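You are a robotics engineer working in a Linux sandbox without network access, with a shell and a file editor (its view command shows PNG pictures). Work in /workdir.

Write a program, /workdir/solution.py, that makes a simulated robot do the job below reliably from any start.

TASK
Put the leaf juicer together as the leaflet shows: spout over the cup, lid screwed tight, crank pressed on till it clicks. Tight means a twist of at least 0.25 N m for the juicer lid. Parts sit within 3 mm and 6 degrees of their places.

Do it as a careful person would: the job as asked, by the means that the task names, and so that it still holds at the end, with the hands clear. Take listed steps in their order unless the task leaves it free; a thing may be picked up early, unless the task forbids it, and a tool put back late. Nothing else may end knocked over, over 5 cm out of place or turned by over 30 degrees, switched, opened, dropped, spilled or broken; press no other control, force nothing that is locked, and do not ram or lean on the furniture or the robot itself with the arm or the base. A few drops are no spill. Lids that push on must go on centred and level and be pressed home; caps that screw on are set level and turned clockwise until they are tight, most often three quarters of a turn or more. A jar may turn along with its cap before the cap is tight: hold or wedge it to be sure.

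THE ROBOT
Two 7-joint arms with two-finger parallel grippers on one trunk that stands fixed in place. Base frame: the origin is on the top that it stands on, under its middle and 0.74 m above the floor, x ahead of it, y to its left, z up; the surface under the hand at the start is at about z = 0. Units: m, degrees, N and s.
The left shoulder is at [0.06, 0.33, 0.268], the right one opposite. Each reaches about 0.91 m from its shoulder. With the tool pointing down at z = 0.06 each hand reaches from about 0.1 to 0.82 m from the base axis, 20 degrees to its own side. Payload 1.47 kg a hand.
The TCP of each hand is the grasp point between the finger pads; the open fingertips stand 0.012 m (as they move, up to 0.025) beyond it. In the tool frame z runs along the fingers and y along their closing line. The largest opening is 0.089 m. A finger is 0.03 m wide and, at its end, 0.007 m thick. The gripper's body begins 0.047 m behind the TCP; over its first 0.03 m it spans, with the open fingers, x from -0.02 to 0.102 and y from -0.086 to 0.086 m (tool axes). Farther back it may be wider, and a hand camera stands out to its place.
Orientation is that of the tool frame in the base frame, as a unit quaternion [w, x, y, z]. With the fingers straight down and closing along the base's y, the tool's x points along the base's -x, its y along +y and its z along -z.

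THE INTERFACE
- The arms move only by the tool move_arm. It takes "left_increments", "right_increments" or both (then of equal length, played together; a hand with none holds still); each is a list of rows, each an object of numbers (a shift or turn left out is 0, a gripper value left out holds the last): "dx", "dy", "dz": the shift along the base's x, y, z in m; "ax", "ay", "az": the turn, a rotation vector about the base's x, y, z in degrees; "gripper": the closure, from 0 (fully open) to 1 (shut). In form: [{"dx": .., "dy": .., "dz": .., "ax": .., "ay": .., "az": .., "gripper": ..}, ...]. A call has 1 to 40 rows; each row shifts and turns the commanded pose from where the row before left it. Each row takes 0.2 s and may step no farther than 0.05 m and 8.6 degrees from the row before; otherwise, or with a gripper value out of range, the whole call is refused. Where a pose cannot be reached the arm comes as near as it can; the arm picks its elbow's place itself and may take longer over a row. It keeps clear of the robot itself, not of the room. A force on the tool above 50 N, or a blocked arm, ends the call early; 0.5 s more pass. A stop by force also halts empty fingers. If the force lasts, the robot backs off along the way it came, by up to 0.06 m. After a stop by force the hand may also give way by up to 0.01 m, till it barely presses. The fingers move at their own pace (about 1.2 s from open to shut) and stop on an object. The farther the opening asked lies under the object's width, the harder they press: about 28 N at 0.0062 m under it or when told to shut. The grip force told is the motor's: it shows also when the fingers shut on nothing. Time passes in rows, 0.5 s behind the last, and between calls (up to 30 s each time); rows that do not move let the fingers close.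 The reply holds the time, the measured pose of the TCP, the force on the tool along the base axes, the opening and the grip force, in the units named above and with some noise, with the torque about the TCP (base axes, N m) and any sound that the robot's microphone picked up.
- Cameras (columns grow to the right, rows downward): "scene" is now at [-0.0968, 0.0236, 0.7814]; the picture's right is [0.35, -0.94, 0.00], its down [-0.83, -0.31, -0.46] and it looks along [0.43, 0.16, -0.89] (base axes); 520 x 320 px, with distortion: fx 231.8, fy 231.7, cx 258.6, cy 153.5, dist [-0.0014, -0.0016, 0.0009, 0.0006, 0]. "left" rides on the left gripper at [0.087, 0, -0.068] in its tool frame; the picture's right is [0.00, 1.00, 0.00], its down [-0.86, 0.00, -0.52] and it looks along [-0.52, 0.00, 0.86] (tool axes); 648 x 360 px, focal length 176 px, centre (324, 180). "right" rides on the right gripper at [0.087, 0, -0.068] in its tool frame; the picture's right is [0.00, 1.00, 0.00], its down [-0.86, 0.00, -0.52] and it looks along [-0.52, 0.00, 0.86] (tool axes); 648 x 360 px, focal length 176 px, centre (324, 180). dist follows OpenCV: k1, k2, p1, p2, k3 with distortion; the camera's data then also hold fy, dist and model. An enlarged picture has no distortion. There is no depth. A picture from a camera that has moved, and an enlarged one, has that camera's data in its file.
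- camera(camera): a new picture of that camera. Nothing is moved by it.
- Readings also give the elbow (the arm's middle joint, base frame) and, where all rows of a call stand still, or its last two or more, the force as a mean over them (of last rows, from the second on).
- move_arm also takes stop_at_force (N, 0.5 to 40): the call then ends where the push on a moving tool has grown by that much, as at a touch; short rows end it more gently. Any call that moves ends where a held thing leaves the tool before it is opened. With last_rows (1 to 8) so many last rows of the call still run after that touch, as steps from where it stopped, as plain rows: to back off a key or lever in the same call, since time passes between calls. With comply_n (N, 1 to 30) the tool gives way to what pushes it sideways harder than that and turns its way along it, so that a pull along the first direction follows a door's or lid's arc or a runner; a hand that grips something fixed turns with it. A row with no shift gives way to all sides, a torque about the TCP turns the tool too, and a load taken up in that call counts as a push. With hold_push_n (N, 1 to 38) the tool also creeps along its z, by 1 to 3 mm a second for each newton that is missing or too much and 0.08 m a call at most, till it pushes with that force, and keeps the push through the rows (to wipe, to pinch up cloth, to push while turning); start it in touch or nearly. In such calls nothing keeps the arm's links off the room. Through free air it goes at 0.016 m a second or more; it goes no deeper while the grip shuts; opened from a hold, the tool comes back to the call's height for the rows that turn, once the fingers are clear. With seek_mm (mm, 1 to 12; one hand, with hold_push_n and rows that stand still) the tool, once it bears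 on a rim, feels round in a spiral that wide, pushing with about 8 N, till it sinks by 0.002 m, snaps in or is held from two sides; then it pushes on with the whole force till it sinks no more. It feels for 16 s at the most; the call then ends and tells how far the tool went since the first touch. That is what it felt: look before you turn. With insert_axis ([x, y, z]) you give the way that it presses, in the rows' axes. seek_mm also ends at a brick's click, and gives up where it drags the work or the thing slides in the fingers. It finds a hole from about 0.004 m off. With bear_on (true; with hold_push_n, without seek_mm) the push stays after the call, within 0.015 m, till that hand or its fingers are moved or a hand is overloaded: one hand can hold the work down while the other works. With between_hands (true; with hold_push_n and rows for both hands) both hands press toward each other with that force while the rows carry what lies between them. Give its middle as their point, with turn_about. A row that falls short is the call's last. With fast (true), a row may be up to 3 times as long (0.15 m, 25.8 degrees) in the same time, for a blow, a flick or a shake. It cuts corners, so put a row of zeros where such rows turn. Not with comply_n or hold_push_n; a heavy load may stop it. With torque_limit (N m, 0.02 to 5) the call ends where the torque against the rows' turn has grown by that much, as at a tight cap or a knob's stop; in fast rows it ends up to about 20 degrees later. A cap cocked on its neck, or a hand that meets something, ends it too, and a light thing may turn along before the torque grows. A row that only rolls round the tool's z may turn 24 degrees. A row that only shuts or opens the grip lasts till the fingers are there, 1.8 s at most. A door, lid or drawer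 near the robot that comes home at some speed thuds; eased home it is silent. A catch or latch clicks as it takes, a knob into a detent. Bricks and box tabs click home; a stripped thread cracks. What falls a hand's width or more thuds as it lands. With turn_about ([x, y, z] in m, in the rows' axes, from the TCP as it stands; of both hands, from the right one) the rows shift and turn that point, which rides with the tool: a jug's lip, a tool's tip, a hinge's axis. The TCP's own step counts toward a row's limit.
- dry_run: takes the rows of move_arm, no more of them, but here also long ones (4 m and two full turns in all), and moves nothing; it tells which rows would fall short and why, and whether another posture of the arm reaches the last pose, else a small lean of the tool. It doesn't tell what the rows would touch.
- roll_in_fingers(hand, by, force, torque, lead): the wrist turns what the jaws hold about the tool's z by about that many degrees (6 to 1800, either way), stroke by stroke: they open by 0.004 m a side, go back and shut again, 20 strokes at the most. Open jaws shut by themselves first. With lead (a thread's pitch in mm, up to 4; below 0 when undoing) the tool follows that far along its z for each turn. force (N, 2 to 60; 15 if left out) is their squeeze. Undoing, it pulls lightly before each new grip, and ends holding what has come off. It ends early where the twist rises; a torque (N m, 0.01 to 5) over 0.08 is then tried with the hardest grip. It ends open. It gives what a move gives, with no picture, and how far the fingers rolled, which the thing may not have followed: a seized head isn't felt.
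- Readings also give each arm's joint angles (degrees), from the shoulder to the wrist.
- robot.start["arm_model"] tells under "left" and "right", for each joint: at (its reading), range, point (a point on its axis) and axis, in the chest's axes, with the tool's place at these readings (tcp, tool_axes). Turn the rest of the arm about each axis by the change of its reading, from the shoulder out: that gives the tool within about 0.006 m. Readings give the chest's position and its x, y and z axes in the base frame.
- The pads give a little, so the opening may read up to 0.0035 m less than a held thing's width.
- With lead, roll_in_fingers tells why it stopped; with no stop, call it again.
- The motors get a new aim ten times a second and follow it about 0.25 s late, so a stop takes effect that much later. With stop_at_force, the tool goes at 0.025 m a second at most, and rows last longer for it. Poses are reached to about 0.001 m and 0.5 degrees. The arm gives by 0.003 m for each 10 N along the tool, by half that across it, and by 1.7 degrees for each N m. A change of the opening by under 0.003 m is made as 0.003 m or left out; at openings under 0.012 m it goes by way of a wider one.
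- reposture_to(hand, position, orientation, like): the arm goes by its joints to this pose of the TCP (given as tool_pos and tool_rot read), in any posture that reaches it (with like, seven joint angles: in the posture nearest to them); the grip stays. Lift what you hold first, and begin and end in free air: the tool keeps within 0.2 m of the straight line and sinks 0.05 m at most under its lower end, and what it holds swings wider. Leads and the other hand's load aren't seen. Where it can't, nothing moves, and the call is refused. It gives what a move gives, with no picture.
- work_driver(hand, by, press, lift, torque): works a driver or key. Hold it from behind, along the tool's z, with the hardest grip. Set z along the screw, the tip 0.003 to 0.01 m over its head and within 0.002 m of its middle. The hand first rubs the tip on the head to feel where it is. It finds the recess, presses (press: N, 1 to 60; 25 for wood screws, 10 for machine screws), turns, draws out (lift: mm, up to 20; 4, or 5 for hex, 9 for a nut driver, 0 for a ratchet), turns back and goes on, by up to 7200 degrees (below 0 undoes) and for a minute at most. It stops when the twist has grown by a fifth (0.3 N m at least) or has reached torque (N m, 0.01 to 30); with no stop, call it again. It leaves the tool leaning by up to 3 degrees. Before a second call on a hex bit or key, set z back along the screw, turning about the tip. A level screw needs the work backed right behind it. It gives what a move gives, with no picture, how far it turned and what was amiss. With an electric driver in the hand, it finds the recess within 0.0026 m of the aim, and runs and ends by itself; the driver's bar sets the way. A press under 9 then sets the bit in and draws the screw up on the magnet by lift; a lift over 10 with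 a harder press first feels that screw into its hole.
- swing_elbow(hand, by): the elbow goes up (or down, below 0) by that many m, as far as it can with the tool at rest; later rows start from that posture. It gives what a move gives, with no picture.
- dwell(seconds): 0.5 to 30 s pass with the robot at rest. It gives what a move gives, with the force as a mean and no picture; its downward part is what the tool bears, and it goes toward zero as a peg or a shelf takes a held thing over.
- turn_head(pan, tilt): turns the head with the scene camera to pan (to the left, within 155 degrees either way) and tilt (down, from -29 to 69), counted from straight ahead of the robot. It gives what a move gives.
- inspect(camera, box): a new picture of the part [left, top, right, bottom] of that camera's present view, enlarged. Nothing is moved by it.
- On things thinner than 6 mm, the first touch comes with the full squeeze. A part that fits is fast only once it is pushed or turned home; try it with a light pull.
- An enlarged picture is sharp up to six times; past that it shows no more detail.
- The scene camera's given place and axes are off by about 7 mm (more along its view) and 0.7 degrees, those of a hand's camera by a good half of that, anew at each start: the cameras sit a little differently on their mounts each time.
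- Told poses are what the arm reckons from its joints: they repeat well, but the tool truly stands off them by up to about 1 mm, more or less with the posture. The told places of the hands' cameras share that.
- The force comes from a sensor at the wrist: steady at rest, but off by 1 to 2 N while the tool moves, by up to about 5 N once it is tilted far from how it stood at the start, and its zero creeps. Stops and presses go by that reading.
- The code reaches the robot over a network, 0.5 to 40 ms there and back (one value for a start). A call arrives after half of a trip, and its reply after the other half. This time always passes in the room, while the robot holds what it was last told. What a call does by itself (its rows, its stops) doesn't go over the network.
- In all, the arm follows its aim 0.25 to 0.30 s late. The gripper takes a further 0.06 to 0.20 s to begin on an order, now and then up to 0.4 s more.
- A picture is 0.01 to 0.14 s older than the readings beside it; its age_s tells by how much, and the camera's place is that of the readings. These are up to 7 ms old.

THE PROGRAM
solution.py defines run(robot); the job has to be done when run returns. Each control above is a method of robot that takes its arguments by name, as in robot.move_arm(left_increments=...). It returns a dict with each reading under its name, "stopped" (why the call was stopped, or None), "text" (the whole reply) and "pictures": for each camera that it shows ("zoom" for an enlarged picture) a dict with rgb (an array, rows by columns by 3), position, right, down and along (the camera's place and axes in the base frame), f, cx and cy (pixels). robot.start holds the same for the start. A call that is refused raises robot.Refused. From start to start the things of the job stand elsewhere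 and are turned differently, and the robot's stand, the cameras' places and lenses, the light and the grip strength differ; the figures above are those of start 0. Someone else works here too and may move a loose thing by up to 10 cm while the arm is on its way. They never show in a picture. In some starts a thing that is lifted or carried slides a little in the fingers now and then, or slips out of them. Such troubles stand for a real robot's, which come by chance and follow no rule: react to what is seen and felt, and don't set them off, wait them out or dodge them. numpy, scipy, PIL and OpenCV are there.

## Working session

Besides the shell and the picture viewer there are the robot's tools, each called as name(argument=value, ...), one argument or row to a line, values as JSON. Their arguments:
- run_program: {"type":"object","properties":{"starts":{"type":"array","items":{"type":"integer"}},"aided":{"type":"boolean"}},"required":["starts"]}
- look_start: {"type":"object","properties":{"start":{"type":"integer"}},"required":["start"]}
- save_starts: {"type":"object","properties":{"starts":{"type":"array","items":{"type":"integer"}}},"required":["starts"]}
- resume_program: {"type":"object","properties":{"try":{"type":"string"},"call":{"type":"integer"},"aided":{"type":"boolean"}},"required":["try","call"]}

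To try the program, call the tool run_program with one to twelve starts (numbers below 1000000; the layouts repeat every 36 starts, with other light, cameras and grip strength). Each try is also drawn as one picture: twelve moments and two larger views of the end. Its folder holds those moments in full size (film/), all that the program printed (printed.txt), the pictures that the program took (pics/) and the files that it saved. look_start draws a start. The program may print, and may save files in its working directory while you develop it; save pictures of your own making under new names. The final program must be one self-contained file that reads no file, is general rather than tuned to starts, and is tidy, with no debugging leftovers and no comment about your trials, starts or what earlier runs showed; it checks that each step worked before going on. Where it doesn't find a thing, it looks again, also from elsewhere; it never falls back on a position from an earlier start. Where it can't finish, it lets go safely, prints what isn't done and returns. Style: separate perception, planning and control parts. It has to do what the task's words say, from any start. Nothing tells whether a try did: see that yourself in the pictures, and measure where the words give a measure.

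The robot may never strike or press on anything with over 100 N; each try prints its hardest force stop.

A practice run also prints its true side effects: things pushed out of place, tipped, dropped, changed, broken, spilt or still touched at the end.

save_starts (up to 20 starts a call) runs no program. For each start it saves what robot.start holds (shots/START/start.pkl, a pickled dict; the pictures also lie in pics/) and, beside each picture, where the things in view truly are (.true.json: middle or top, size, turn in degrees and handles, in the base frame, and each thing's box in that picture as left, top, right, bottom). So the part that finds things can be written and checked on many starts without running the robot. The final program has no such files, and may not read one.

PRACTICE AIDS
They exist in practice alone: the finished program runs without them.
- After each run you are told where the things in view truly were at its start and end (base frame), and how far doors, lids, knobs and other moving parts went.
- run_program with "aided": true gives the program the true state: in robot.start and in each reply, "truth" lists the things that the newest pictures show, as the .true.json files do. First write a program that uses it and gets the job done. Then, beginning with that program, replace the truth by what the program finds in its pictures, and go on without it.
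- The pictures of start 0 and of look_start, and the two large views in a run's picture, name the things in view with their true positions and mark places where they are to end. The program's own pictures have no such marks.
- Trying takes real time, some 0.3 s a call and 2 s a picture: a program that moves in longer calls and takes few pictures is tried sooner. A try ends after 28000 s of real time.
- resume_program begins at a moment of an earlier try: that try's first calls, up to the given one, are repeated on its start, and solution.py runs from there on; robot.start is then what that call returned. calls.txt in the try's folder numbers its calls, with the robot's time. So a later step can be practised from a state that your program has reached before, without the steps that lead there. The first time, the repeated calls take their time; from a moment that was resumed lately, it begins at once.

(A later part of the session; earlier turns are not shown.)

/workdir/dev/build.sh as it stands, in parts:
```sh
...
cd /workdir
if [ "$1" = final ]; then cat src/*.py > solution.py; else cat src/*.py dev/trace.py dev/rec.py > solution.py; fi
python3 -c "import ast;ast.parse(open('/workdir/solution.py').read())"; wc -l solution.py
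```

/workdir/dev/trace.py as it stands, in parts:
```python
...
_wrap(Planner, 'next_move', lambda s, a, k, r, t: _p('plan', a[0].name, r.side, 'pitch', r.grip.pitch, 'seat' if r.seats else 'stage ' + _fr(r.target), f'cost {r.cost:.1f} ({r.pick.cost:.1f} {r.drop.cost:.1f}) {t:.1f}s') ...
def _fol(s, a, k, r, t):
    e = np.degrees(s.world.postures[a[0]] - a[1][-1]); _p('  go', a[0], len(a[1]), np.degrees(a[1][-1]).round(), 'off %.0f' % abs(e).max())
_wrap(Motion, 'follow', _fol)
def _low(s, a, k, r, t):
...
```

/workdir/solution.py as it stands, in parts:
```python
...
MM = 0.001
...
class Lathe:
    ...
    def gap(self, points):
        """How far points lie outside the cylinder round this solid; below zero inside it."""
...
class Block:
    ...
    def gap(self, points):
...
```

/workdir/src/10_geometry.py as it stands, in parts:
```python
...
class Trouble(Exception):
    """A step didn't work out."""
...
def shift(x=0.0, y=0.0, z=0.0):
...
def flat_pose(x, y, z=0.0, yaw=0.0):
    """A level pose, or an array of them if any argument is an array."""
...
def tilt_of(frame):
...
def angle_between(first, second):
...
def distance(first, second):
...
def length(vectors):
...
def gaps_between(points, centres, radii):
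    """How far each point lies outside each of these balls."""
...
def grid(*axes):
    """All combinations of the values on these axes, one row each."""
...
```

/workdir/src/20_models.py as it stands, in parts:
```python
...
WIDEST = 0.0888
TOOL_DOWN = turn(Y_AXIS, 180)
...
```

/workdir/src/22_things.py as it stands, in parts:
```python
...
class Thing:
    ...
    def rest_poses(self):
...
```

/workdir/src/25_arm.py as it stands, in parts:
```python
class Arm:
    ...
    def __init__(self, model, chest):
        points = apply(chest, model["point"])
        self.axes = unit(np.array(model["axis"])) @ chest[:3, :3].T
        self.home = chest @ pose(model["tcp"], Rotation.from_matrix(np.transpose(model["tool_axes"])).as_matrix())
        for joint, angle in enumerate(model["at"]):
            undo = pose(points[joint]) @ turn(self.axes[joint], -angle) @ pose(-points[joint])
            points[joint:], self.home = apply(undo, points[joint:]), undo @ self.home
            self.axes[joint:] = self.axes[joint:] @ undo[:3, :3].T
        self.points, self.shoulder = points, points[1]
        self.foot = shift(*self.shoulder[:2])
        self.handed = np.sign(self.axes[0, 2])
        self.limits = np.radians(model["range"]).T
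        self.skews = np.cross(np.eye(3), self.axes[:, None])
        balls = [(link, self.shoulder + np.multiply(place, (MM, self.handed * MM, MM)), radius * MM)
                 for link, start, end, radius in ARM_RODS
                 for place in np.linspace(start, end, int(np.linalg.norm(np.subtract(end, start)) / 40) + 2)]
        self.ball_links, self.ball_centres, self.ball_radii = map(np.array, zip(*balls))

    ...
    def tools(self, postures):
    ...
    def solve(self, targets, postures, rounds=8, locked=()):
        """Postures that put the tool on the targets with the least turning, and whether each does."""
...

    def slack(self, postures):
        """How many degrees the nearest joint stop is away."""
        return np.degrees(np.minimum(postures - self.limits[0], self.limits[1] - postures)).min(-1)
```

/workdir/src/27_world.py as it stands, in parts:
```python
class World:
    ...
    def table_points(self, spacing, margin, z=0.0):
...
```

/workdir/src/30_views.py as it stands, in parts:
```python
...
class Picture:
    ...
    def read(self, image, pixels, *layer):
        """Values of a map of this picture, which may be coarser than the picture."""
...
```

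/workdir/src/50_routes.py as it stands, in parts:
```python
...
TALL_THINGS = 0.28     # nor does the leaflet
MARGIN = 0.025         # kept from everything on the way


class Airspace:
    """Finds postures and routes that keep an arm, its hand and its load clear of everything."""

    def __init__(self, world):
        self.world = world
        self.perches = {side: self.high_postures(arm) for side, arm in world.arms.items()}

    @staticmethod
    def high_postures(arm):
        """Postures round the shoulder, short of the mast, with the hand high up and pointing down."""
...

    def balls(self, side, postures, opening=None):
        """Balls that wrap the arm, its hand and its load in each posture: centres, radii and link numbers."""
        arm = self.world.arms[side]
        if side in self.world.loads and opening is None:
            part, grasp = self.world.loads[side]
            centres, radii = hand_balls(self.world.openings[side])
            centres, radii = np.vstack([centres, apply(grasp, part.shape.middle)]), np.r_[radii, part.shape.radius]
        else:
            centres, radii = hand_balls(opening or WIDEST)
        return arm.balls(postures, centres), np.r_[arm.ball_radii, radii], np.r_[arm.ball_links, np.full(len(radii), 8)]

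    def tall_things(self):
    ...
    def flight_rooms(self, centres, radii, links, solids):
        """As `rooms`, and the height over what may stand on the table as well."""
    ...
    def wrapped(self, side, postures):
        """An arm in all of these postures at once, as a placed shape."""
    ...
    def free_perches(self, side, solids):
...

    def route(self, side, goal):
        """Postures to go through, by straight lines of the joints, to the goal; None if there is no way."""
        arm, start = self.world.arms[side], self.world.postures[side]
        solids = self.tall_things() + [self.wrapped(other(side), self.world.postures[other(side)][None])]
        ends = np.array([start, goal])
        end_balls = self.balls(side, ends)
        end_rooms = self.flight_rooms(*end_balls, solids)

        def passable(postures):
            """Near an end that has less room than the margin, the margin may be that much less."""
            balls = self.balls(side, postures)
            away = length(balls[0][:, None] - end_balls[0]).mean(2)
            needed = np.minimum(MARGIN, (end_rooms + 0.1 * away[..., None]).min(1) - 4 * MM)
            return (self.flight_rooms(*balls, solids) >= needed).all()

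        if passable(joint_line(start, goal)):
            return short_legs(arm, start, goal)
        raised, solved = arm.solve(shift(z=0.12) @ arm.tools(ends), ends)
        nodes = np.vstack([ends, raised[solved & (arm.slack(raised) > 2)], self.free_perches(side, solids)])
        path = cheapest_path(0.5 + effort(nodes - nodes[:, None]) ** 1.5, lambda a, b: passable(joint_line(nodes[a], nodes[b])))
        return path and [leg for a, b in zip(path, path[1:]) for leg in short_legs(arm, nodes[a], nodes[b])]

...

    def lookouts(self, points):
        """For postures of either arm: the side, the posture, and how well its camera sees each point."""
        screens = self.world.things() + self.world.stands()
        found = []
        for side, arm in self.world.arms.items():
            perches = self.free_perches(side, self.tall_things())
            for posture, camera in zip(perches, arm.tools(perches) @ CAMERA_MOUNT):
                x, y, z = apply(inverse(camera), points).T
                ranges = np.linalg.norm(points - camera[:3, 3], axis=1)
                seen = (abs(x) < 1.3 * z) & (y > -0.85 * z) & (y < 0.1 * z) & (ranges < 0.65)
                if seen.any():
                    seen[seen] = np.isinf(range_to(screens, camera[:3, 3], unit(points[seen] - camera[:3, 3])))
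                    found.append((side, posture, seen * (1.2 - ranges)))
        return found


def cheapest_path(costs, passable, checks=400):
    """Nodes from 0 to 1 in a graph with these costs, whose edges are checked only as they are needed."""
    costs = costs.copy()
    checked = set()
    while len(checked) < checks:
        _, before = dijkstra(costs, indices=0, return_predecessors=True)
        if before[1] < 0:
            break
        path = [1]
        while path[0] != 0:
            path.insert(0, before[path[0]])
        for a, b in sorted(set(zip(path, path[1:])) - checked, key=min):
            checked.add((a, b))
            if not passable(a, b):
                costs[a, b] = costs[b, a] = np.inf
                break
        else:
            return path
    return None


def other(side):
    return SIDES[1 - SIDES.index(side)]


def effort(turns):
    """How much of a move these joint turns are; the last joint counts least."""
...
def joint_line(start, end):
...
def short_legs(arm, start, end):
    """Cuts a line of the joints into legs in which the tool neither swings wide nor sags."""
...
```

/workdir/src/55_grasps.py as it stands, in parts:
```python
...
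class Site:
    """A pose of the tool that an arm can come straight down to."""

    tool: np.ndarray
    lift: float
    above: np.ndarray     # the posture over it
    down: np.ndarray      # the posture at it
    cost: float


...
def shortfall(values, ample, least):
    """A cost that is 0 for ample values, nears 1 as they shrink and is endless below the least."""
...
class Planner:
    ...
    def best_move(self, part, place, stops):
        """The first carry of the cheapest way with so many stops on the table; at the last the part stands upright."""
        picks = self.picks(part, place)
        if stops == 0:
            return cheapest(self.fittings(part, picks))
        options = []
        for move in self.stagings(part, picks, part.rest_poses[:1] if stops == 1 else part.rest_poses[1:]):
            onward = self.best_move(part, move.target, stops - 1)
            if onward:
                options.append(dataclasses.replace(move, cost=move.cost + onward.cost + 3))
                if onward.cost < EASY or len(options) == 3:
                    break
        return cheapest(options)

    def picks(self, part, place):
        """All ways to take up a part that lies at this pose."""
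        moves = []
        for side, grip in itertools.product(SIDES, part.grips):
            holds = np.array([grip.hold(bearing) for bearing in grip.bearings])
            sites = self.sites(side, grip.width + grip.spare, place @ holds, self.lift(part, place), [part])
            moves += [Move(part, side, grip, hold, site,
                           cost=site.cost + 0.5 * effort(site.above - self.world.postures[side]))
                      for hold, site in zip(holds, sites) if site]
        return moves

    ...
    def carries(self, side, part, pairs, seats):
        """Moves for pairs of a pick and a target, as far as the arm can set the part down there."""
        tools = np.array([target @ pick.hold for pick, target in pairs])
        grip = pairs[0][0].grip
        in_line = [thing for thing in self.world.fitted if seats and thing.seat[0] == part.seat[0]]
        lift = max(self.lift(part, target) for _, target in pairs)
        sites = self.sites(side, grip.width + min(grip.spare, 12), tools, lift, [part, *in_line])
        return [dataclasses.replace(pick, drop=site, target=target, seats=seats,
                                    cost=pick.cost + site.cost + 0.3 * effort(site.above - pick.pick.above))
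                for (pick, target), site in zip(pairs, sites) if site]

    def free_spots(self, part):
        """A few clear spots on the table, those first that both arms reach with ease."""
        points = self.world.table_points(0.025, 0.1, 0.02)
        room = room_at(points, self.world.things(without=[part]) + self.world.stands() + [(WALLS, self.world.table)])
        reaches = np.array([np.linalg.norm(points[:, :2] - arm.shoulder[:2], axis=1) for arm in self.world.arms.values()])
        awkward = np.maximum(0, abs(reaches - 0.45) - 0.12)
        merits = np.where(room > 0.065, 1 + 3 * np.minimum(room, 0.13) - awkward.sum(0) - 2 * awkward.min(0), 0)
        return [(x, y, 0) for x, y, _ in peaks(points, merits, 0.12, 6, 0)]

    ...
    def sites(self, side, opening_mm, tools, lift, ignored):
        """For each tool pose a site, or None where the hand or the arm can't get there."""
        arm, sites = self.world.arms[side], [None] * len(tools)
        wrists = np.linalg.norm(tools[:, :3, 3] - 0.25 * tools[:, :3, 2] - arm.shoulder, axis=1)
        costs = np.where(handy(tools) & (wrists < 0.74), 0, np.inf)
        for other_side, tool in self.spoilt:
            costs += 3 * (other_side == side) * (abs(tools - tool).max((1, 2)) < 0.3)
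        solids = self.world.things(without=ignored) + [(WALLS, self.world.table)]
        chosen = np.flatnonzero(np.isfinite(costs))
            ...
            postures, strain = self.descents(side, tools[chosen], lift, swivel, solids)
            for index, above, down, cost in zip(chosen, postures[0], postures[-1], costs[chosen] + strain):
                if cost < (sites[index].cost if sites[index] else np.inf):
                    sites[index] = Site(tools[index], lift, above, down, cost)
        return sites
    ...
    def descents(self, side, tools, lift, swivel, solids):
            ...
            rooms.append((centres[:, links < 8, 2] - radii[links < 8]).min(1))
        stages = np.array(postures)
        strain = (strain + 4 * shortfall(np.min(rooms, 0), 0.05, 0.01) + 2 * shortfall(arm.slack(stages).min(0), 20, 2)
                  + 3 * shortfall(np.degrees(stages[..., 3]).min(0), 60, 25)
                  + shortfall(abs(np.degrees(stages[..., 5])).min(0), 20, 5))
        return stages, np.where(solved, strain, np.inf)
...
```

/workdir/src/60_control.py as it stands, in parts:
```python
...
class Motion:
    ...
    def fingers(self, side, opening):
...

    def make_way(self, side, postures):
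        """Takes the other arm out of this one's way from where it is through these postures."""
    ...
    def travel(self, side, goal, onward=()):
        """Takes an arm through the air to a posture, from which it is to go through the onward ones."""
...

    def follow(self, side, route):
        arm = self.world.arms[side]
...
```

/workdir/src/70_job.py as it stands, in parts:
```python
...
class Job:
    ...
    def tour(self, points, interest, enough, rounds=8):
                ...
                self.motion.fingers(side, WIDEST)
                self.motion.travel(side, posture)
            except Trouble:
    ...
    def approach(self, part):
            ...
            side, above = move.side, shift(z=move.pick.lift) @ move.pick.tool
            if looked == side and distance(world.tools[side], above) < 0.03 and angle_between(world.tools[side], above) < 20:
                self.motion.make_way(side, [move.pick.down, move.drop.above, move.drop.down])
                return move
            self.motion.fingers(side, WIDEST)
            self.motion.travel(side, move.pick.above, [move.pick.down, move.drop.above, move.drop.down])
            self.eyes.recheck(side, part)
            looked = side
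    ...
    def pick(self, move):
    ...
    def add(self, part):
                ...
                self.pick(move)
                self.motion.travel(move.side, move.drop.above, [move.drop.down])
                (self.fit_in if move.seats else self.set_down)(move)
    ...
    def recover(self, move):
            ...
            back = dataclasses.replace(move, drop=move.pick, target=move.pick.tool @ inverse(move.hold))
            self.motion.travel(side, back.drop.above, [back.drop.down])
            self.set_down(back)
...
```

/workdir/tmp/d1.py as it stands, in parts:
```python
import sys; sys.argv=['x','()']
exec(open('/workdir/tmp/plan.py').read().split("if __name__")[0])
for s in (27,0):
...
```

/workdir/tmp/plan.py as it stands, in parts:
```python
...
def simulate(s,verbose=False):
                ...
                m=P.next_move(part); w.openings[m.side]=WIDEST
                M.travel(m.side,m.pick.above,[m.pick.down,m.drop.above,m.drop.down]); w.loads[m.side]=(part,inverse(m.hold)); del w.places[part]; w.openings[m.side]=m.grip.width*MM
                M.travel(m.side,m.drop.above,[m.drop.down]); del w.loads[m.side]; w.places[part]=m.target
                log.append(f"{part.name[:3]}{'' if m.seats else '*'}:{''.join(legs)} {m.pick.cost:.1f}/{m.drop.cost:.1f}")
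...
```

```bash
cd /workdir && python3 - <<'E'
p='src/50_routes.py'; s=open(p).read()
a=s.index('    def route(self'); b=s.index('    def lookouts(')
s=s[:a]+'''    def routes(self, side, stops, later=()):
        """A route that takes the other arm out of the way, if need be, and this arm's route to the first stop.

        The other arm has to be clear of all the stops, and had best be clear of the way to the later ones too.
        """
        present = self.world.postures[side]
        aside = Roadmap(self, other(side), present)
        legs = itertools.pairwise([present, *stops, *later])
        way = np.vstack([np.linspace(a, b, int(effort(b - a) / 0.3) + 2) for a, b in legs])
        centres, radii, _ = self.balls(other(side), aside.nodes)
        needed, wanted = (np.array([(shape.gap(frame, balls) - radii).min() for balls in centres])
                          for shape, frame in (self.wrapped(side, np.array(stops)), self.wrapped(side, way)))
        drawbacks = np.where(needed > 0.012, 80 * np.maximum(0, 0.06 - needed) + 25 * np.maximum(0, 0.06 - wanted), np.inf)
        for _ in range(6):
            retreat = aside.path(drawbacks)
            if retreat is None:
                break
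            ahead = Roadmap(self, side, aside.nodes[retreat[-1]], stops[0])
            advance = ahead.path(np.where(np.arange(len(ahead.nodes)) == 1, 0, np.inf))
            if advance is not None:
                return aside.legs(retreat), ahead.legs(advance)
            drawbacks[length(aside.nodes[:, :4] - aside.nodes[retreat[-1], :4]) < 0.5] = np.inf
        raise Trouble(f"the {side} arm has no free way")

'''+s[b:]
a=s.index('def cheapest_path('); b=s.index('def other(side)')
s=s[:a]+'''class Roadmap:
    """Postures of an arm, the present one and any goal first, joined by straight lines of the joints.

    The other arm stands in the posture `beside`. A line is checked only when a path is to use it.
    """

    def __init__(self, airspace, side, beside, *goal):
        self.airspace, self.side, self.arm = airspace, side, airspace.world.arms[side]
        self.solids = airspace.tall_things() + [airspace.wrapped(other(side), beside[None])]
        ends = np.array([airspace.world.postures[side], *goal])
        self.end_balls = airspace.balls(side, ends)
        self.end_rooms = airspace.flight_rooms(*self.end_balls, self.solids)
        raised, solved = self.arm.solve(shift(z=0.12) @ self.arm.tools(ends), ends)
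        special = np.vstack([ends, raised[solved & (self.arm.slack(raised) > 2)]])
        self.nodes = np.vstack([special, airspace.free_perches(side, self.solids)])
        self.costs = 0.5 + effort(self.nodes - self.nodes[:, None])
        between_perches = self.costs[len(special):, len(special):]
        between_perches[between_perches > 1.6] = np.inf
        self.passable = functools.cache(self.check_line)

    def check_line(self, first, second):
        """Near an end that has less room than the margin, the margin may be that much less."""
        line = joint_line(self.nodes[first], self.nodes[second])
        for postures in (line[len(line) // 8::len(line) // 4 + 1], line):
            balls = self.airspace.balls(self.side, postures)
            away = length(balls[0][:, None] - self.end_balls[0]).mean(2)
            needed = np.minimum(MARGIN, (self.end_rooms + 0.1 * away[..., None]).min(1) - 4 * MM)
            if (self.airspace.flight_rooms(*balls, self.solids) < needed).any():
                return False
        return True

    def path(self, drawbacks):
        """The nodes on the way to the node for which the way's cost and the drawback add up to the least."""
        for _ in range(1500):
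            totals, before = dijkstra(self.costs, indices=0, return_predecessors=True)
            if np.isinf(totals + drawbacks).all():
                break
            path = [np.argmin(totals + drawbacks)]
            while path[0] != 0:
                path.insert(0, before[path[0]])
            blocked = [(a, b) for a, b in itertools.pairwise(path) if not self.passable(a, b)]
            if not blocked:
                return path
            for a, b in blocked:
                self.costs[a, b] = self.costs[b, a] = np.inf
        return None

    def legs(self, path):
        """The postures to go through along a path, with its needless corners cut."""
        if len(path) < 2:
            return []
        reach = max(index for index in range(1, len(path)) if self.passable(path[0], path[index]))
        return short_legs(self.arm, self.nodes[path[0]], self.nodes[path[reach]]) + self.legs(path[reach:])


'''+s[b:]
open(p,'w').write(s)

p='src/60_control.py'; s=open(p).read()
a=s.index('    def make_way('); b=s.index('    def follow(')
s=s[:a]+'''    def travel(self, side, stops, later=()):
        """Takes an arm through the air to the first of some postures, and the other one out of the way of all."""
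        retreat, advance = self.airspace.routes(side, stops, later)
        self.follow(other(side), retreat)
        self.follow(side, advance)

'''+s[b:]
open(p,'w').write(s)

p='src/55_grasps.py'; s=open(p).read()
s=s.replace('''    above: np.ndarray     # the posture over it
    down: np.ndarray      # the posture at it
    cost: float
''','''    postures: np.ndarray     # over it, halfway down and at it
    cost: float
''')
s=s.replace("effort(site.above - self.world.postures[side])","effort(site.postures[0] - self.world.postures[side])")
s=s.replace("effort(site.above - pick.pick.above)","effort(site.postures[0] - pick.pick.postures[0])")
s=s.replace('''            for index, above, down, cost in zip(chosen, postures[0], postures[-1], costs[chosen] + strain):''','''            for index, stages, cost in zip(chosen, postures.swapaxes(0, 1), costs[chosen] + strain):''')
s=s.replace("Site(tools[index], lift, above, down, cost)","Site(tools[index], lift, stages, cost)")
s=s.replace("part.rest_poses[:1] if stops == 1 else part.rest_poses[1:]):","[rest for rest in part.rest_poses if (tilt_of(rest) < 1) == (stops == 1)]):")
open(p,'w').write(s)

p='src/70_job.py'; s=open(p).read()
s=s.replace("self.motion.travel(side, posture)","self.motion.travel(side, [posture])")
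s=s.replace("self.motion.travel(move.side, move.drop.above, [move.drop.down])","self.motion.travel(move.side, move.drop.postures)")
s=s.replace("self.motion.travel(side, back.drop.above, [back.drop.down])","self.motion.travel(side, back.drop.postures)")
s=s.replace('''            if looked == side and distance(world.tools[side], above) < 0.03 and angle_between(world.tools[side], above) < 20:
                self.motion.make_way(side, [move.pick.down, move.drop.above, move.drop.down])
                return move
            self.motion.fingers(side, WIDEST)
            self.motion.travel(side, move.pick.above, [move.pick.down, move.drop.above, move.drop.down])
''','''            there = distance(world.tools[side], above) < 0.03 and angle_between(world.tools[side], above) < 20
            self.motion.fingers(side, WIDEST)
            self.motion.travel(side, move.pick.postures, move.drop.postures)
            if there and looked == side:
                return move
''')
open(p,'w').write(s)
p='tmp/plan.py'; s=open(p).read()
s=s.replace("m.pick.above,[m.pick.down,m.drop.above,m.drop.down]","m.pick.postures,m.drop.postures").replace("m.drop.above,[m.drop.down]","m.drop.postures")
open(p,'w').write(s)
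p='dev/trace.py'; s=open(p).read()
s=s.replace("def _fol(s, a, k, r, t):\n","def _fol(s, a, k, r, t):\n    if not a[1]: return\n")
open(p,'w').write(s)
E
(timeout 550 python3 tmp/plan.py "range(0,18)" > tmp/o1 2>&1 &  timeout 550 python3 tmp/plan.py "range(18,36)" > tmp/o2 2>&1 ; wait); cat tmp/o1 tmp/o2
```

```text
0 2s cup:lrl 0.0/0.0 | sie:ll 0.0/0.0 | bow:lrr 0.0/0.0 | basket FAIL the right arm has no free way | sea:rlr 0.0/0.0 | aug:rlll 0.1/0.0 | lid:ll 0.0/0.0 | cra*:lrlrr 0.0/0.0 | cra:rlll 0.0/0.0
1 5s cup*:lrrr 0.7/0.0 | cup:rlrl 0.0/1.0 | sie*:llrr 0.0/0.0 | sie:rllrll 0.0/0.8 | bowl FAIL the left arm has no free way | bas:llrrrl 0.0/0.0 | sea:llllrrrrr 0.0/0.2 | aug:rr 0.0/0.1 | lid:rr 0.0/0.5 | cra*:rrr 0.0/0.0 | cra:rrr 0.0/0.0
2 2s cup:rr 2.1/0.1 | sie:rr 0.0/0.1 | bow:rll 0.0/0.0 | bas:rrllll 1.2/0.0 | sea:ll 0.0/0.0 | aug:lll 0.0/0.0 | lid:lrrr 0.0/0.0 | cra*:rrr 0.0/0.1 | cra:rll 0.0/0.0
3 3s cup FAIL the left arm has no free way | sie:rlrl 0.0/1.9 | bow:lrl 0.0/0.0 | bas:ll 0.0/0.0 | sea:llllrr 0.0/0.4 | aug:rr 0.0/0.2 | lid:rr 0.7/0.7 | cra*:rrrrr 0.0/0.0 | cra:rr 0.0/0.1
4 3s cup:rr 0.0/0.1 | sie:rr 0.0/0.1 | bow:rlrl 0.0/0.0 | bas:lrr 0.0/0.0 | seal ring FAIL the right arm has no free way | aug:rr 2.1/0.0 | lid:rlll 0.0/0.0 | cra*:lrrr 0.0/0.0 | cra:lrrr 0.0/0.0
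5 3s cup:ll 0.9/0.4 | sie:ll 1.8/0.2 | bow:rll 0.0/0.0 | bas:lrr 0.0/0.0 | sea:rrr 0.0/0.0 | aug:rrr 0.0/0.0 | lid:lllrrr 0.4/0.0 | cra*:lrrrrrr 1.7/0.0 | cra*:rrr 0.0/0.0 | cra:rrr 0.0/0.0
6 2s cup:rr 0.9/0.1 | sie:rr 0.0/0.1 | bow:lrr 0.0/0.1 | bas:rlrl 0.5/0.0 | sea:lrr 0.0/0.0 | aug:rrr 0.2/0.0 | lid:rr 0.0/0.0 | cra*:rrr 0.0/0.0 | cra:lrrr 0.0/0.0
7 2s cup:rr 0.0/0.1 | sie:lrr 0.0/0.1 | bow:rrrll 0.0/0.0 | bas:ll 0.0/0.0 | sea:lrrrrr 0.0/0.0 | aug:rrr 0.0/0.0 | lid:rr 0.0/0.0 | cra*:lrr 0.0/0.0 | cra:rlll 0.0/0.0
8 3s cup:rlr 0.0/0.0 | sie:rrrr 3.0/0.0 | bow:rr 0.0/0.0 | bas:rllll 0.0/0.0 | sea:ll 0.0/0.0 | aug:rll 0.0/0.0 | lid:lll 0.1/0.0 | cra*:rr 1.9/0.0 | cra*:rrr 0.0/0.0 | cra:llrrr 0.0/0.4
9 2s cup:rr 0.0/0.1 | sie:rr 0.0/0.1 | bow:lrr 0.0/0.1 | bas:rll 0.0/0.0 | seal ring FAIL the left arm has no free way | aug:ll 0.0/0.0 | lid:lrr 0.0/0.0 | cra*:rrr 2.6/0.2 | cra:rrrr 0.0/0.0
10 3s cup:rllr 0.0/0.0 | sie:rr 0.1/0.0 | bow*:rrr 0.1/0.0 | bow:rr 0.0/0.5 | basket? | sea:rlll 2.6/0.8 | aug:ll 0.0/0.4 | lid:llrrlrrr 3.9/0.1 | cra*:rlll 2.1/0.0 | cra:lrrllllr 0.0/0.9
11 2s cup:rr 0.1/0.2 | sie:rr 0.0/0.1 | bow:rr 0.0/0.3 | bas:rr 0.0/0.1 | sea:rll 0.0/0.0 | aug:lrr 0.0/0.0 | lid:rr 0.0/0.1 | crank FAIL neither hand can bring the crank to its place
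12 4s cup:rlr 0.1/0.0 | sie:rr 0.0/0.0 | bow:rll 0.0/0.0 | bas:ll 0.0/0.0 | sea:ll 0.0/0.0 | aug:ll 0.1/0.0 | lid FAIL neither hand can bring the lid to its place | cra*:rll 0.3/0.0 | crank FAIL the right arm has no free way
13 3s cup*:lll 0.0/0.0 | cup:lrr 0.0/0.0 | sieve FAIL the right arm has no free way | bow:lrlr 0.0/0.0 | basket? | sea:rrr 0.0/0.0 | aug:rll 0.0/0.0 | lid:llrlr 1.7/0.0 | crank FAIL neither hand can bring the crank to its place
14 2s cup*:lll 3.1/0.0 | cup:lrr 0.0/0.0 | sie:rr 0.0/0.0 | bow:rll 0.0/0.0 | bas:rll 0.0/0.0 | sea:ll 0.0/0.0 | aug:lll 0.2/0.0 | lid:lll 0.1/0.0 | crank FAIL neither hand can bring the crank to its place
15 4s cup:lrl 0.0/0.1 | sie:lrr 0.0/0.1 | bow:lrr 0.0/0.1 | basket FAIL the left arm has no free way | sea:rr 0.0/0.0 | aug:rrr 0.0/0.0 | lid:rr 0.0/0.0 | cra*:rrr 0.0/0.1 | cra:rrr 0.0/0.0
16 4s cup*:rr 0.0/0.0 | cup:lrr 0.0/0.0 | sie:rr 0.1/0.0 | bow*:rlll 2.3/0.0 | bow:lrr 0.0/0.6 | bas:rll 0.5/1.2 | sea:ll 0.4/0.8 | aug:lll 1.0/0.4 | lid:lllrrr 0.3/0.1 | cra*:rrr 0.0/0.1 | cra:rrr 0.0/0.8
17 3s cup:lrr 0.2/0.0 | sie:rrrrrllll 0.0/0.0 | bow:llllrrrrr 0.0/0.0 | bas:rr 0.0/0.0 | sea:rllrl 0.0/0.0 | aug:lll 0.1/0.0 | lid:ll 0.0/0.0 | cra*:lrrr 0.0/0.1 | cra:lrr 0.0/0.1
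19 3s cup FAIL the left arm has no free way | sieve? | bow:lllllrrr 0.0/0.0 | bas:rr 0.0/0.0 | sea:rr 0.0/0.0 | aug:rllllll 1.0/0.0 | lid:rrllll 1.6/0.0 | cra*:lrlrr 0.5/0.0 | cra:lrrrr 1.7/0.1
20 3s cup:rlr 0.0/0.0 | sieve FAIL the right arm has no free way | bow:rll 0.0/0.0 | bas*:rlrlll 0.0/0.0 | bas:llrllrr 0.0/0.1 | sea:rll 0.0/0.0 | aug:ll 0.0/0.0 | lid:ll 0.0/0.0 | cra*:llll 0.0/0.0 | cra:lll 0.0/0.0
21 4s cup:lrrr 0.0/0.0 | sie:rrrrrll 0.0/0.0 | bow:ll 0.0/0.0 | bas:ll 0.0/0.0 | sea:ll 0.5/0.0 | aug*:lrrrrr 0.1/0.0 | aug:rlll 0.0/0.0 | lid:lll 1.3/0.0 | cra*:lrr 0.0/0.0 | cra:lrrr 0.0/0.1
22 6s cup:lrl 0.0/0.0 | sieve FAIL the right arm has no free way | bowl FAIL the right arm has no free way | basket? | seal ring FAIL the left arm has no free way | auger FAIL the right arm has no free way | lid:rlrrll 0.2/0.0 | cra*:lrrrr 0.0/0.0 | crank FAIL the right arm has no free way
23 4s cup:lrr 1.2/0.0 | sie:rr 0.0/0.0 | bow:rll 0.0/0.2 | bas:ll 0.0/0.1 | seal ring FAIL the right arm has no free way | aug:lrrr 0.0/0.0 | lid FAIL the left arm has no free way | crank FAIL the right arm has no free way
24 3s cup:rr 0.1/0.2 | sie:rr 0.0/0.1 | bow:rr 0.0/0.3 | bas*:rlll 0.0/0.0 | bas:lrr 0.0/0.1 | sea:rlll 0.0/0.0 | aug:lrr 0.3/0.0 | lid:rr 0.0/0.1 | cra*:rrr 0.0/0.2 | cra:rrr 0.0/0.0
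25 3s cup:rlr 0.6/0.0 | sie:rr 0.0/0.0 | bow:rr 0.0/0.0 | bas*:rllll 0.7/0.0 | bas:rll 0.0/0.0 | sea:ll 1.0/0.0 | aug:ll 0.0/0.0 | lid:lrlr 0.0/0.2 | crank FAIL the left arm has no free way
26 2s cup:ll 0.0/0.8 | sie:llrr 1.2/0.0 | bow:rlll 0.0/0.0 | bas:ll 0.0/0.0 | sea:ll 0.0/0.0 | aug:ll 0.0/0.0 | lid FAIL the right arm has no free way | cra*:rlll 0.0/0.0 | cra:lll 0.2/0.0
27 2s cup:rrlll 0.9/0.0 | sie:lrrr 0.4/3.7 | bow:rll 0.0/0.0 | bas:llllrrr 0.0/0.1 | sea:rrr 1.4/0.0 | aug:rr 0.0/0.0 | lid:rr 1.6/0.0 | cra*:rrr 0.0/0.1 | cra:rrr 0.0/0.0
28 3s cup:lrl 0.0/0.2 | sie:rll 0.0/0.1 | bow:llllrr 0.2/0.0 | bas:rlll 0.6/0.0 | sea:lrrr 0.0/0.0 | aug:rr 0.4/0.0 | lid FAIL neither hand can bring the lid to its place | cra*:rlr 0.3/0.0 | cra:lrrr 0.0/0.0
29 3s cup:rlr 0.0/0.0 | sieve FAIL the right arm has no free way | bow:rll 0.0/0.0 | bas:ll 0.0/0.0 | sea:rll 0.0/0.0 | aug*:llll 0.0/0.2 | aug:rlll 0.0/0.0 | lid:lll 0.0/0.0 | cra*:lll 0.0/0.0 | crank FAIL the left arm has no free way
31 2s cup:lrl 0.0/0.0 | sie:lrr 0.0/0.0 | bow:rr 0.0/0.0 | bas:rr 0.0/0.0 | sea:rr 0.0/0.0 | aug:rr 0.0/0.0 | lid:rrr 0.0/0.0 | crank FAIL the left arm has no free way
32 2s cup:rr 1.7/0.0 | sie:rll 0.0/0.0 | bow:llllrr 0.0/0.0 | bas:rr 0.0/0.0 | sea:rrr 0.0/0.0 | aug:rlll 1.4/0.0 | lid:rll 0.0/0.0 | cra*:rlll 0.0/0.0 | cra:rrll 0.0/0.0
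33 2s cup:lrl 1.1/0.7 | sie:lrr 0.0/0.0 | bow:rll 0.0/0.0 | bas:ll 0.0/0.0 | sea:lrl 0.0/0.0 | aug:ll 0.0/0.0 | lid:lllrrr 0.0/0.3 | crank FAIL the right arm has no free way
35 3s cup:rlr 0.0/0.0 | sie:rr 0.0/0.0 | bow*:rll 0.7/0.0 | bow:rll 0.0/0.0 | bas:ll 0.0/0.0 | sea:ll 0.0/0.0 | aug:ll 0.0/0.0 | lid:lllrrr 0.4/0.2 | cra*:rrr 1.0/0.1 | cra:rr 0.0/0.5
```

```bash
cd /workdir && cat > tmp/d2.py <<'E'
import sys; S=eval(sys.argv[1]); sys.argv=['x','()']
exec(open('/workdir/tmp/plan.py').read().split("if __name__")[0])
r0=Airspace.routes
def routes(self,side,stops,later=()):
    try: return r0(self,side,stops,later)
    except Trouble:
        w=self.world; aside=Roadmap(self,other(side),w.postures[side]); c,r,l=self.balls(other(side),aside.nodes)
        sh,fr=self.wrapped(side,np.array(stops)); G=np.array([sh.gap(fr,b)-r for b in c]); need=G.min(1); i=need.argmax()
        p=aside.path(np.where(need>0.012,0,np.inf))
        print(' FAIL',side,'load' if w.loads else '', 'from',w.tools[side][:3,3],'to',w.arms[side].tools(stops[:1])[0,:3,3],np.degrees(stops[0]).round(),'other at',w.tools[other(side)][:3,3],'| best need %.0f link %d'%(need[i]*1000,l[G[i].argmin()]),'n ok',(need>0.012).sum(),'of',len(need),'retreat',p)
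        if p is not None:
            ah=Roadmap(self,side,aside.nodes[p[-1]],stops[0]); print('      ends',(ah.end_rooms*1000).round().tolist(),len(ah.nodes))
        else: print('      aside',(aside.end_rooms*1000).round().tolist())
        raise
Airspace.routes=routes
for s in S: simulate(s)
E
(timeout 550 python3 tmp/d2.py "(0,1,3,4,9,12,13,15,19)" > tmp/o1 2>&1 &  timeout 550 python3 tmp/d2.py "(20,22,23,25,26,29,31,33)" > tmp/o2 2>&1 ; wait); cat tmp/o1 tmp/o2 | awk '/^[0-9]/{print "^^",$1; next}{print}'
```

```text
 FAIL right  from [0.38 0.22 0.23] to [0.06 0.2  0.22] [  90.   12.    0.  103.   -0.   65. -135.] other at [0.33 0.38 0.36] | best need -19 link 2 n ok 0 of 50 retreat None
      aside [[110.0, 204.0, 103.0, 61.0, 121.0, 191.0, 106.0]]
^^ 0
 FAIL left  from [ 0.24 -0.34  0.2 ] to [ 0.16 -0.2   0.23] [ 79.  13.   0. 100.  -0.  67.  -0.] other at [ 0.47 -0.26  0.48] | best need 15 link 2 n ok 5 of 16 retreat [np.int32(0), np.int64(5)]
      ends [[139.0, 457.0, 50.0, 34.0, 261.0, 66.0], [212.0, 533.0, 15.0, 45.0, 260.0, 101.0]] 170
^^ 1
 FAIL left load from [ 0.31 -0.18  0.2 ] to [ 0.19 -0.29  0.2 ] [ 78.  34.   0.  74.  -0.  72. -27.] other at [ 0.42 -0.48  0.28] | best need -3 link 2 n ok 0 of 124 retreat None
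      aside [[98.0, 237.0, 86.0, 120.0, 201.0, 106.0]]
^^ 3
 FAIL right  from [ 0.29 -0.24  0.26] to [0.03 0.16 0.19] [ 60.   8.  35. 115.  -5.  59. 128.] other at [0.56 0.04 0.36] | best need 98 link 2 n ok 35 of 91 retreat [np.int32(0), np.int64(47)]
      ends [[131.0, 97.0, 88.0, 462.0, 55.0, 111.0, 143.0, 106.0], [247.0, 244.0, 247.0, 365.0, 30.0, 31.0, 260.0, 64.0]] 136
^^ 4
 FAIL left  from [ 0.29 -0.24  0.26] to [ 0.06 -0.14  0.19] [ 56.   4.  35. 120.  -2.  58. -46.] other at [ 0.47 -0.4   0.36] | best need 112 link 2 n ok 45 of 57 retreat None
      aside [[175.0, 167.0, 167.0, 414.0, 61.0, 117.0, 260.0, 106.0]]
^^ 9
 FAIL right load from [0.22 0.06 0.21] to [-0.15  0.15  0.2 ] [137.  25.   0. 104. -60.  86. 132.] other at [-0.08  0.72  0.36] | best need 128 link 4 n ok 119 of 119 retreat [np.int64(0)]
      ends [[107.0, 92.0, 110.0, 106.0, 103.0, 97.0, 269.0, 110.0, 107.0, 259.0, 30.0], [305.0, 375.0, 348.0, 378.0, 386.0, 357.0, 255.0, 118.0, 68.0, 263.0, 30.0]] 66
^^ 12
 FAIL right  from [0.21 0.22 0.2 ] to [-0.01  0.23  0.2 ] [  44.   39.   70.   95.  -39.   73. -152.] other at [0.42 0.12 0.36] | best need 53 link 2 n ok 20 of 36 retreat None
      aside [[113.0, 238.0, 62.0, 106.0, 260.0, 106.0]]
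^^ 13
 FAIL left  from [0.56 0.04 0.36] to [-0.08 -0.09  0.19] [139.  56. -35.  61.  -5. 127. 143.] other at [ 0.29 -0.24  0.23] | best need 149 link 4 n ok 161 of 162 retreat [np.int64(0)]
      ends [[78.0, 363.0, 99.0, 130.0, 116.0, 259.0, 106.0], [430.0, 303.0, 254.0, 63.0, 63.0, 175.0, 57.0]] 94
^^ 15
 FAIL left load from [ 0.19 -0.35  0.2 ] to [ 0.18 -0.09  0.2 ] [ 74.  -4.   0. 126.  -0.  58. -16.] other at [ 0.06 -0.06  0.36] | best need 97 link 2 n ok 10 of 12 retreat None
      aside [[255.0, 504.0, 20.0, 42.0, 188.0, 106.0]]
^^ 19
 FAIL right  from [0.28 0.23 0.2 ] to [0.12 0.14 0.2 ] [  83.    2.    0.  120.   -0.   58. -132.] other at [0.47 0.4  0.36] | best need 122 link 4 n ok 30 of 62 retreat None
      aside [[171.0, 460.0, 79.0, 117.0, 260.0, 106.0]]
^^ 20
 FAIL right  from [ 0.47 -0.26  0.36] to [ 0.5  -0.52  0.2 ] [-23.   3.   0. 119.   0.  58.  70.] other at [ 0.27 -0.28  0.2 ] | best need 368 link 2 n ok 74 of 76 retreat None
      aside [[131.0, 250.0, 58.0, 87.0, 260.0, 75.0]]
 FAIL right  from [ 0.47 -0.26  0.36] to [0.11 0.1  0.23] [ 83.  -6.   0. 123.   0.  63.  33.] other at [ 0.27 -0.28  0.2 ] | best need 112 link 3 n ok 48 of 76 retreat None
      aside [[131.0, 250.0, 58.0, 87.0, 260.0, 75.0]]
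 FAIL left  from [ 0.27 -0.28  0.2 ] to [ 0.04 -0.19  0.19] [ 92.  12.   0. 109.  -0.  60.  59.] other at [ 0.47 -0.26  0.36] | best need 72 link 2 n ok 10 of 27 retreat None
      aside [[111.0, 136.0, 136.0, 293.0, 58.0, 107.0, 260.0, 106.0]]
 FAIL right  from [ 0.47 -0.26  0.36] to [-0.02 -0.12  0.24] [112. -54.   0. 155.  -0.  79. 145.] other at [ 0.27 -0.28  0.2 ] | best need 278 link 2 n ok 72 of 76 retreat [np.int64(0)]
      ends [[111.0, 136.0, 133.0, 136.0, 293.0, 58.0, 107.0, 260.0, 106.0], [313.0, 203.0, 193.0, 200.0, 550.0, 94.0, 43.0, 109.0, 106.0]] 29
 FAIL right load from [0.23 0.04 0.21] to [-0.28  0.11  0.2 ] [149.  20.   0. 112. -71.  73. 129.] other at [0.33 0.28 0.36] | best need 117 link 2 n ok 48 of 48 retreat [np.int64(0)]
      ends [[108.0, 176.0, 181.0, 152.0, 178.0, 165.0, 272.0, 126.0, 101.0, 258.0, 30.0], [391.0, 198.0, 207.0, 178.0, 207.0, 191.0, 585.0, 124.0, 124.0, 263.0, 30.0]] 178
^^ 22
 FAIL right  from [ 0.33 -0.01  0.36] to [0.23 0.32 0.19] [75. 44.  0. 58. -0. 77. 31.] other at [0.26 0.2  0.26] | best need 26 link 2 n ok 5 of 155 retreat [np.int32(0), np.int64(65)]
      ends [[121.0, 229.0, 238.0, 251.0, 122.0, 174.0, 260.0, 106.0], [164.0, 49.0, 47.0, 321.0, 62.0, 51.0, 260.0, 64.0]] 71
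 FAIL left  from [0.47 0.4  0.36] to [ 0.19 -0.15  0.19] [ 75.   7.   0. 116.   0.  57. -59.] other at [0.26 0.2  0.29] | best need 62 link 2 n ok 15 of 80 retreat [np.int32(0), np.int64(55)]
      ends [[188.0, 142.0, 131.0, 145.0, 113.0, 428.0, 106.0, 117.0, 260.0, 106.0], [135.0, 238.0, 221.0, 237.0, 210.0, 268.0, 58.0, 55.0, 260.0, 57.0]] 157
 FAIL right  from [0.26 0.2  0.29] to [-0.11 -0.12  0.21] [132. -17.   0. 136.  -3.  86.  -7.] other at [0.47 0.4  0.36] | best need 179 link 2 n ok 76 of 76 retreat [np.int64(0)]
      ends [[132.0, 118.0, 92.0, 128.0, 119.0, 79.0, 292.0, 63.0, 114.0, 260.0, 106.0], [370.0, 387.0, 373.0, 354.0, 383.0, 359.0, 220.0, 197.0, 22.0, 197.0, 80.0]] 82
^^ 23
 FAIL left  from [0.42 0.12 0.48] to [0.47 0.18 0.3 ] [ 33. -11.   0. 119. -26.  72. -85.] other at [0.33 0.27 0.28] | best need 127 link 2 n ok 50 of 56 retreat None
      aside [[134.0, 116.0, 107.0, 106.0, 69.0, 80.0, 307.0, 15.0, 113.0, 259.0, 106.0]]
^^ 25
 FAIL right  from [0.2  0.06 0.36] to [0.19 0.3  0.19] [ 78.  37.   0.  71.  -0.  71. -42.] other at [0.33 0.27 0.29] | best need 21 link 2 n ok 5 of 132 retreat [np.int32(0), np.int64(37)]
      ends [[192.0, 242.0, 260.0, 253.0, 225.0, 269.0, 39.0, 133.0, 260.0, 106.0], [241.0, 65.0, 65.0, 61.0, 69.0, 302.0, 39.0, 19.0, 260.0, 57.0]] 59
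^^ 26
 FAIL right  from [0.28 0.23 0.2 ] to [0.2  0.32 0.2 ] [ 58.  47.  35.  61. -25.  79.  60.] other at [0.47 0.4  0.36] | best need 47 link 2 n ok 8 of 62 retreat [np.int32(0), np.int64(16)]
      ends [[128.0, 288.0, 66.0, 103.0, 260.0, 75.0], [172.0, 287.0, 52.0, 33.0, 261.0, 66.0]] 65
 FAIL left  from [ 0.32 -0.12  0.2 ] to [ 0.34 -0.19  0.2 ] [ 61.  25.   0.  89.  -0.  66. -29.] other at [ 0.33 -0.28  0.36] | best need 58 link 3 n ok 23 of 40 retreat [np.int32(0), np.int64(31)]
      ends [[114.0, 258.0, 284.0, 282.0, 253.0, 262.0, 217.0, 56.0, 98.0, 264.0, 70.0], [89.0, 250.0, 264.0, 258.0, 229.0, 238.0, 119.0, 30.0, 109.0, 260.0, 69.0]] 141
^^ 29
 FAIL left  from [0.63 0.23 0.36] to [ 0.09 -0.17  0.21] [82. 26.  0. 84.  9. 93. 21.] other at [ 0.41 -0.26  0.28] | best need -3 link 5 n ok 0 of 114 retreat None
      aside [[99.0, 116.0, 107.0, 106.0, 69.0, 83.0, 132.0, 107.0, 110.0, 228.0, 106.0]]
^^ 31
 FAIL right load from [0.05 0.1  0.21] to [-0.26  0.02  0.3 ] [157.  23.   0.  91. -50. 109. 130.] other at [-0.44  0.62  0.36] | best need 206 link 2 n ok 26 of 26 retreat [np.int64(0)]
      ends [[223.0, 156.0, 179.0, 180.0, 151.0, 164.0, 285.0, 105.0, 41.0, 259.0, 30.0], [391.0, 521.0, 549.0, 555.0, 526.0, 542.0, 164.0, 97.0, 107.0, 262.0, 106.0]] 69
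^^ 33
```

```bash
cd /workdir && python3 - <<'E'
p='src/50_routes.py'; s=open(p).read()
a=s.index('    def __init__(self, world):'); b=s.index('    def balls(self, side')
s=s[:a]+'''    def __init__(self, world):
        self.world = world
        self.perches = {side: high_postures(arm, [0.21, 0.3, 0.44, 0.58], range(-130, 160, 20), [-135, -65, 0, 65, 135])
                        for side, arm in world.arms.items()}

'''+s[b:]
s=s.replace('''class Airspace:''','''def high_postures(arm, radii, bearings, rolls):
    """Postures with the hand high up and pointing down, at bearings from the shoulder that count outward."""
    radius, bearing, roll = grid(radii, bearings, rolls).T
    tools = flat_pose(*arm.shoulder[:2], 0.36, bearing * arm.outward) @ flat_pose(radius, 0, 0, 180 + roll) @ TOOL_DOWN
    postures, solved = arm.postures(tools, 0)
    return postures[solved & (arm.slack(postures) > 4)]


class Airspace:''')
s=s.replace('''        for _ in range(6):
            retreat = aside.path(drawbacks)''','''        drawbacks += 5 * aside.arm.past_mast(aside.nodes)
        for _ in range(3):
            retreat = aside.path(drawbacks)''')
s=s.replace('''    def lookouts(self''','''    def route_home(self, side):
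        """A route that takes an arm back to its own side, as far as that is possible."""
        roadmap = Roadmap(self, side, self.world.postures[other(side)])
        home = high_postures(roadmap.arm, [0.4], [30], [0])
        return roadmap.legs(roadmap.path(5 * effort((roadmap.nodes - home) * (np.arange(7) < 6))) or [])

    def room_beside(self, side, centres, radii):
        """For the balls of an arm in some postures, the most room that the other arm can leave them."""
        arm = self.world.arms[other(side)]
        parked = high_postures(arm, [0.3, 0.55], range(-10, 140, 20), [0])
        parked_centres, parked_radii, links = self.balls(other(side), parked, WIDEST)
        free = self.flight_rooms(parked_centres, parked_radii, links, self.tall_things()).min(1) > MARGIN
        return np.max([(gaps_between(centres, balls[links < 5], parked_radii[links < 5]) - radii[:, None]).min((1, 2))
                       for balls in parked_centres[free]], axis=0)

    def lookouts(self''')
s=s.replace('''            perches = self.free_perches(side, self.tall_things())
            for posture, camera''','''            perches = self.free_perches(side, self.tall_things())
            perches = perches[~arm.past_mast(perches)]
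            for posture, camera''')
s=s.replace('''        special = np.vstack([ends, raised[solved & (self.arm.slack(raised) > 2)]])
''','''        near = np.repeat(ends, 60, 0) + np.random.default_rng(0).normal(size=(60 * len(ends), 7)) * SCATTER
        near = np.vstack([raised[solved], near])
        special = np.vstack([ends, near[(self.arm.slack(near) > 4) & self.clear(near)]])
''')
s=s.replace('''        between_perches = self.costs[len(special):, len(special):]
        between_perches[between_perches > 1.6] = np.inf
        self.passable = functools.cache(self.check_line)
''','''        between = self.costs[len(ends):, len(ends):]
        between[between > 1.5] = np.inf
        self.passable = functools.cache(self.check_line)
''')
a=s.index('    def check_line('); b=s.index('    def path(')
s=s[:a]+'''    def clear(self, postures):
        """Whether each posture keeps the margin, which is smaller near an end that has less room itself."""
        balls = self.airspace.balls(self.side, postures)
        away = length(balls[0][:, None] - self.end_balls[0]).mean(2)
        needed = np.minimum(MARGIN, (self.end_rooms + 0.1 * away[..., None]).min(1) - 4 * MM)
        return (self.airspace.flight_rooms(*balls, self.solids) >= needed).all(1)

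    def check_line(self, first, second):
        return self.clear(joint_line(self.nodes[first], self.nodes[second])).all()

'''+s[b:]
s=s.replace("MARGIN = 0.025         # kept from everything on the way\n","MARGIN = 0.025         # kept from everything on the way\nSCATTER = np.radians([12, 12, 12, 15, 8, 8, 40])   # of the postures that are tried near a route's ends\n")
s=s.replace("        drawbacks += 5 * aside.arm.past_mast(aside.nodes)\n","        drawbacks += 5 * aside.arm.past_mast(aside.nodes)\n        drawbacks[1:aside.first_perch] += 1\n")
s=s.replace("        self.nodes = np.vstack([special, air","        self.first_perch = len(special)\n        self.nodes = np.vstack([special, air")
open(p,'w').write(s)

p='src/25_arm.py'; s=open(p).read()
s=s.replace("        self.handed = np.sign(self.axes[0, 2])\n","        self.handed, self.outward = np.sign(self.axes[0, 2]), np.sign(self.shoulder[1])\n")
s=s.replace('''    def slack(self''','''    def past_mast(self, postures):
        """Whether the hand has swung inward as far as the mast, or farther."""
        x, y = (self.tools(postures)[:, :2, 3] - self.shoulder[:2]).T
        return np.degrees(np.arctan2(self.outward * y, x)) < -95

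    def slack(self''')
open(p,'w').write(s)

p='src/55_grasps.py'; s=open(p).read()
s=s.replace('''        stages = np.array(postures)
        strain = (strain +''','''        stages = np.array(postures)
        centres, radii, _ = self.airspace.balls(side, stages[[0, -1]].reshape(-1, 7), WIDEST)
        strain += 3 * shortfall(self.airspace.room_beside(side, centres, radii).reshape(2, -1).min(0), 0.08, 0.015)
        strain = (strain + 3 * arm.past_mast(above) +''')
s=s.replace('''        points = self.world.table_points(0.025, 0.1, 0.02)
''','''        points = self.world.table_points(0.025, 0.1, 0.02)
        points = points[points[:, 0] > 0.12]
''')
open(p,'w').write(s)

p='src/60_control.py'; s=open(p).read()
s=s.replace('''        retreat, advance = self.airspace.routes(side, stops, later)
''','''        try:
            retreat, advance = self.airspace.routes(side, stops, later)
        except Trouble:
            self.follow(side, self.airspace.route_home(side))
            retreat, advance = self.airspace.routes(side, stops, later)
''')
open(p,'w').write(s)
E
(timeout 570 python3 tmp/d2.py "range(0,18)" > tmp/o1 2>&1 &  timeout 570 python3 tmp/d2.py "range(18,36)" > tmp/o2 2>&1 ; wait); cat tmp/o1 tmp/o2 | grep -E '^[0-9]|Err|Trace|line' | awk '/FAIL|rror/{print;next}{print $1,$2}' | tr '\n' ';' | sed 's/;\([0-9]* [0-9]*s cup\)/\n\1/g'
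```

```text
0 5s;1 8s;2 4s
3 11s cup FAIL neither hand can bring the cup to its place | sieve FAIL neither hand can bring the sieve to its place | bow:rrlrl 0.0/0.1 | bas:ll 0.0/0.1 | sea:llllrrrr 0.0/0.4 | aug:rr 0.0/0.2 | lid:rr 0.7/0.7 | cra*:rrrrr 0.0/0.0 | cra:rr 0.0/0.1
4 6s cup:rr 0.0/0.1 | sie:rr 0.0/0.1 | bow:rll 0.0/0.0 | bas:lrr 0.0/0.0 | seal ring FAIL the right arm has no free way | aug:rrr 2.1/0.0 | lid:rlll 0.0/0.0 | cra*:lrrr 0.0/0.0 | cra:lrrr 0.0/0.0;5 5s;6 4s;7 4s;8 5s;9 4s;10 6s
11 3s cup:rr 0.1/0.2 | sie:rr 0.0/0.1 | bow:rr 0.0/0.3 | bas:rr 0.0/0.1 | sea:rll 0.0/0.0 | aug:lrr 0.0/0.0 | lid:rr 0.0/0.1 | crank FAIL neither hand can bring the crank to its place
12 4s cup:rlr 0.1/0.0 | sie:rr 0.0/0.0 | bow:rll 0.0/0.0 | bas:ll 0.0/0.0 | sea:ll 0.0/0.0 | aug:ll 0.1/0.0 | lid FAIL neither hand can bring the lid to its place | cra*:rll 0.3/0.0 | cra*:lll 1.9/0.1 | cra:lll 0.3/0.0
13 7s cup*:llll 0.1/0.6 | cup:llrr 0.0/0.5 | sie:rrllrrlrr 5.5/0.5 | bow:rr 0.0/0.0 | basket? | sea:rrr 0.0/0.0 | aug:rlll 0.0/0.0 | lid:llrr 1.7/0.0 | crank FAIL neither hand can bring the crank to its place
14 3s cup*:lll 3.1/0.0 | cup:rll 0.0/0.8 | sie:lrr 0.0/0.0 | bow:rll 0.0/0.0 | bas:rll 0.0/0.0 | sea:ll 0.0/0.0 | aug:lll 0.2/0.0 | lid:lll 0.1/0.0 | crank FAIL neither hand can bring the crank to its place
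15 10s cup:lrl 0.0/0.1 | sie:lrr 0.0/0.1 | bow:lrr 0.0/0.1 | basket FAIL the left arm has no free way | sea:rr 0.0/0.0 | aug:rrr 0.0/0.0 | lid:rr 0.0/0.0 | cra*:rrr 0.0/0.1 | cra:lrrr 0.0/0.0;16 8s;17 5s;19 7s;20 6s;21 6s;22 6s;23 5s;24 5s;25 5s;26 3s;27 4s
28 8s cup:lrl 0.0/0.2 | sie:rll 0.0/0.1 | bow:lrrrrlr 1.0/0.0 | bas:rll 0.6/0.0 | sea:lrr 0.0/0.0 | aug:rr 0.4/0.0 | lid FAIL neither hand can bring the lid to its place | cra*:rlr 0.3/0.0 | cra:lrrr 0.0/0.0;29 5s
31 3s cup:rll 0.0/0.0 | sie:lrr 0.0/0.0 | bow:rr 0.0/0.0 | bas:rr 0.0/0.0 | sea:rr 0.0/0.0 | aug:rr 0.0/0.0 | lid:rrr 0.0/0.0 | crank FAIL neither hand can bring the crank to its place;32 4s;33 3s;35 5s;
```

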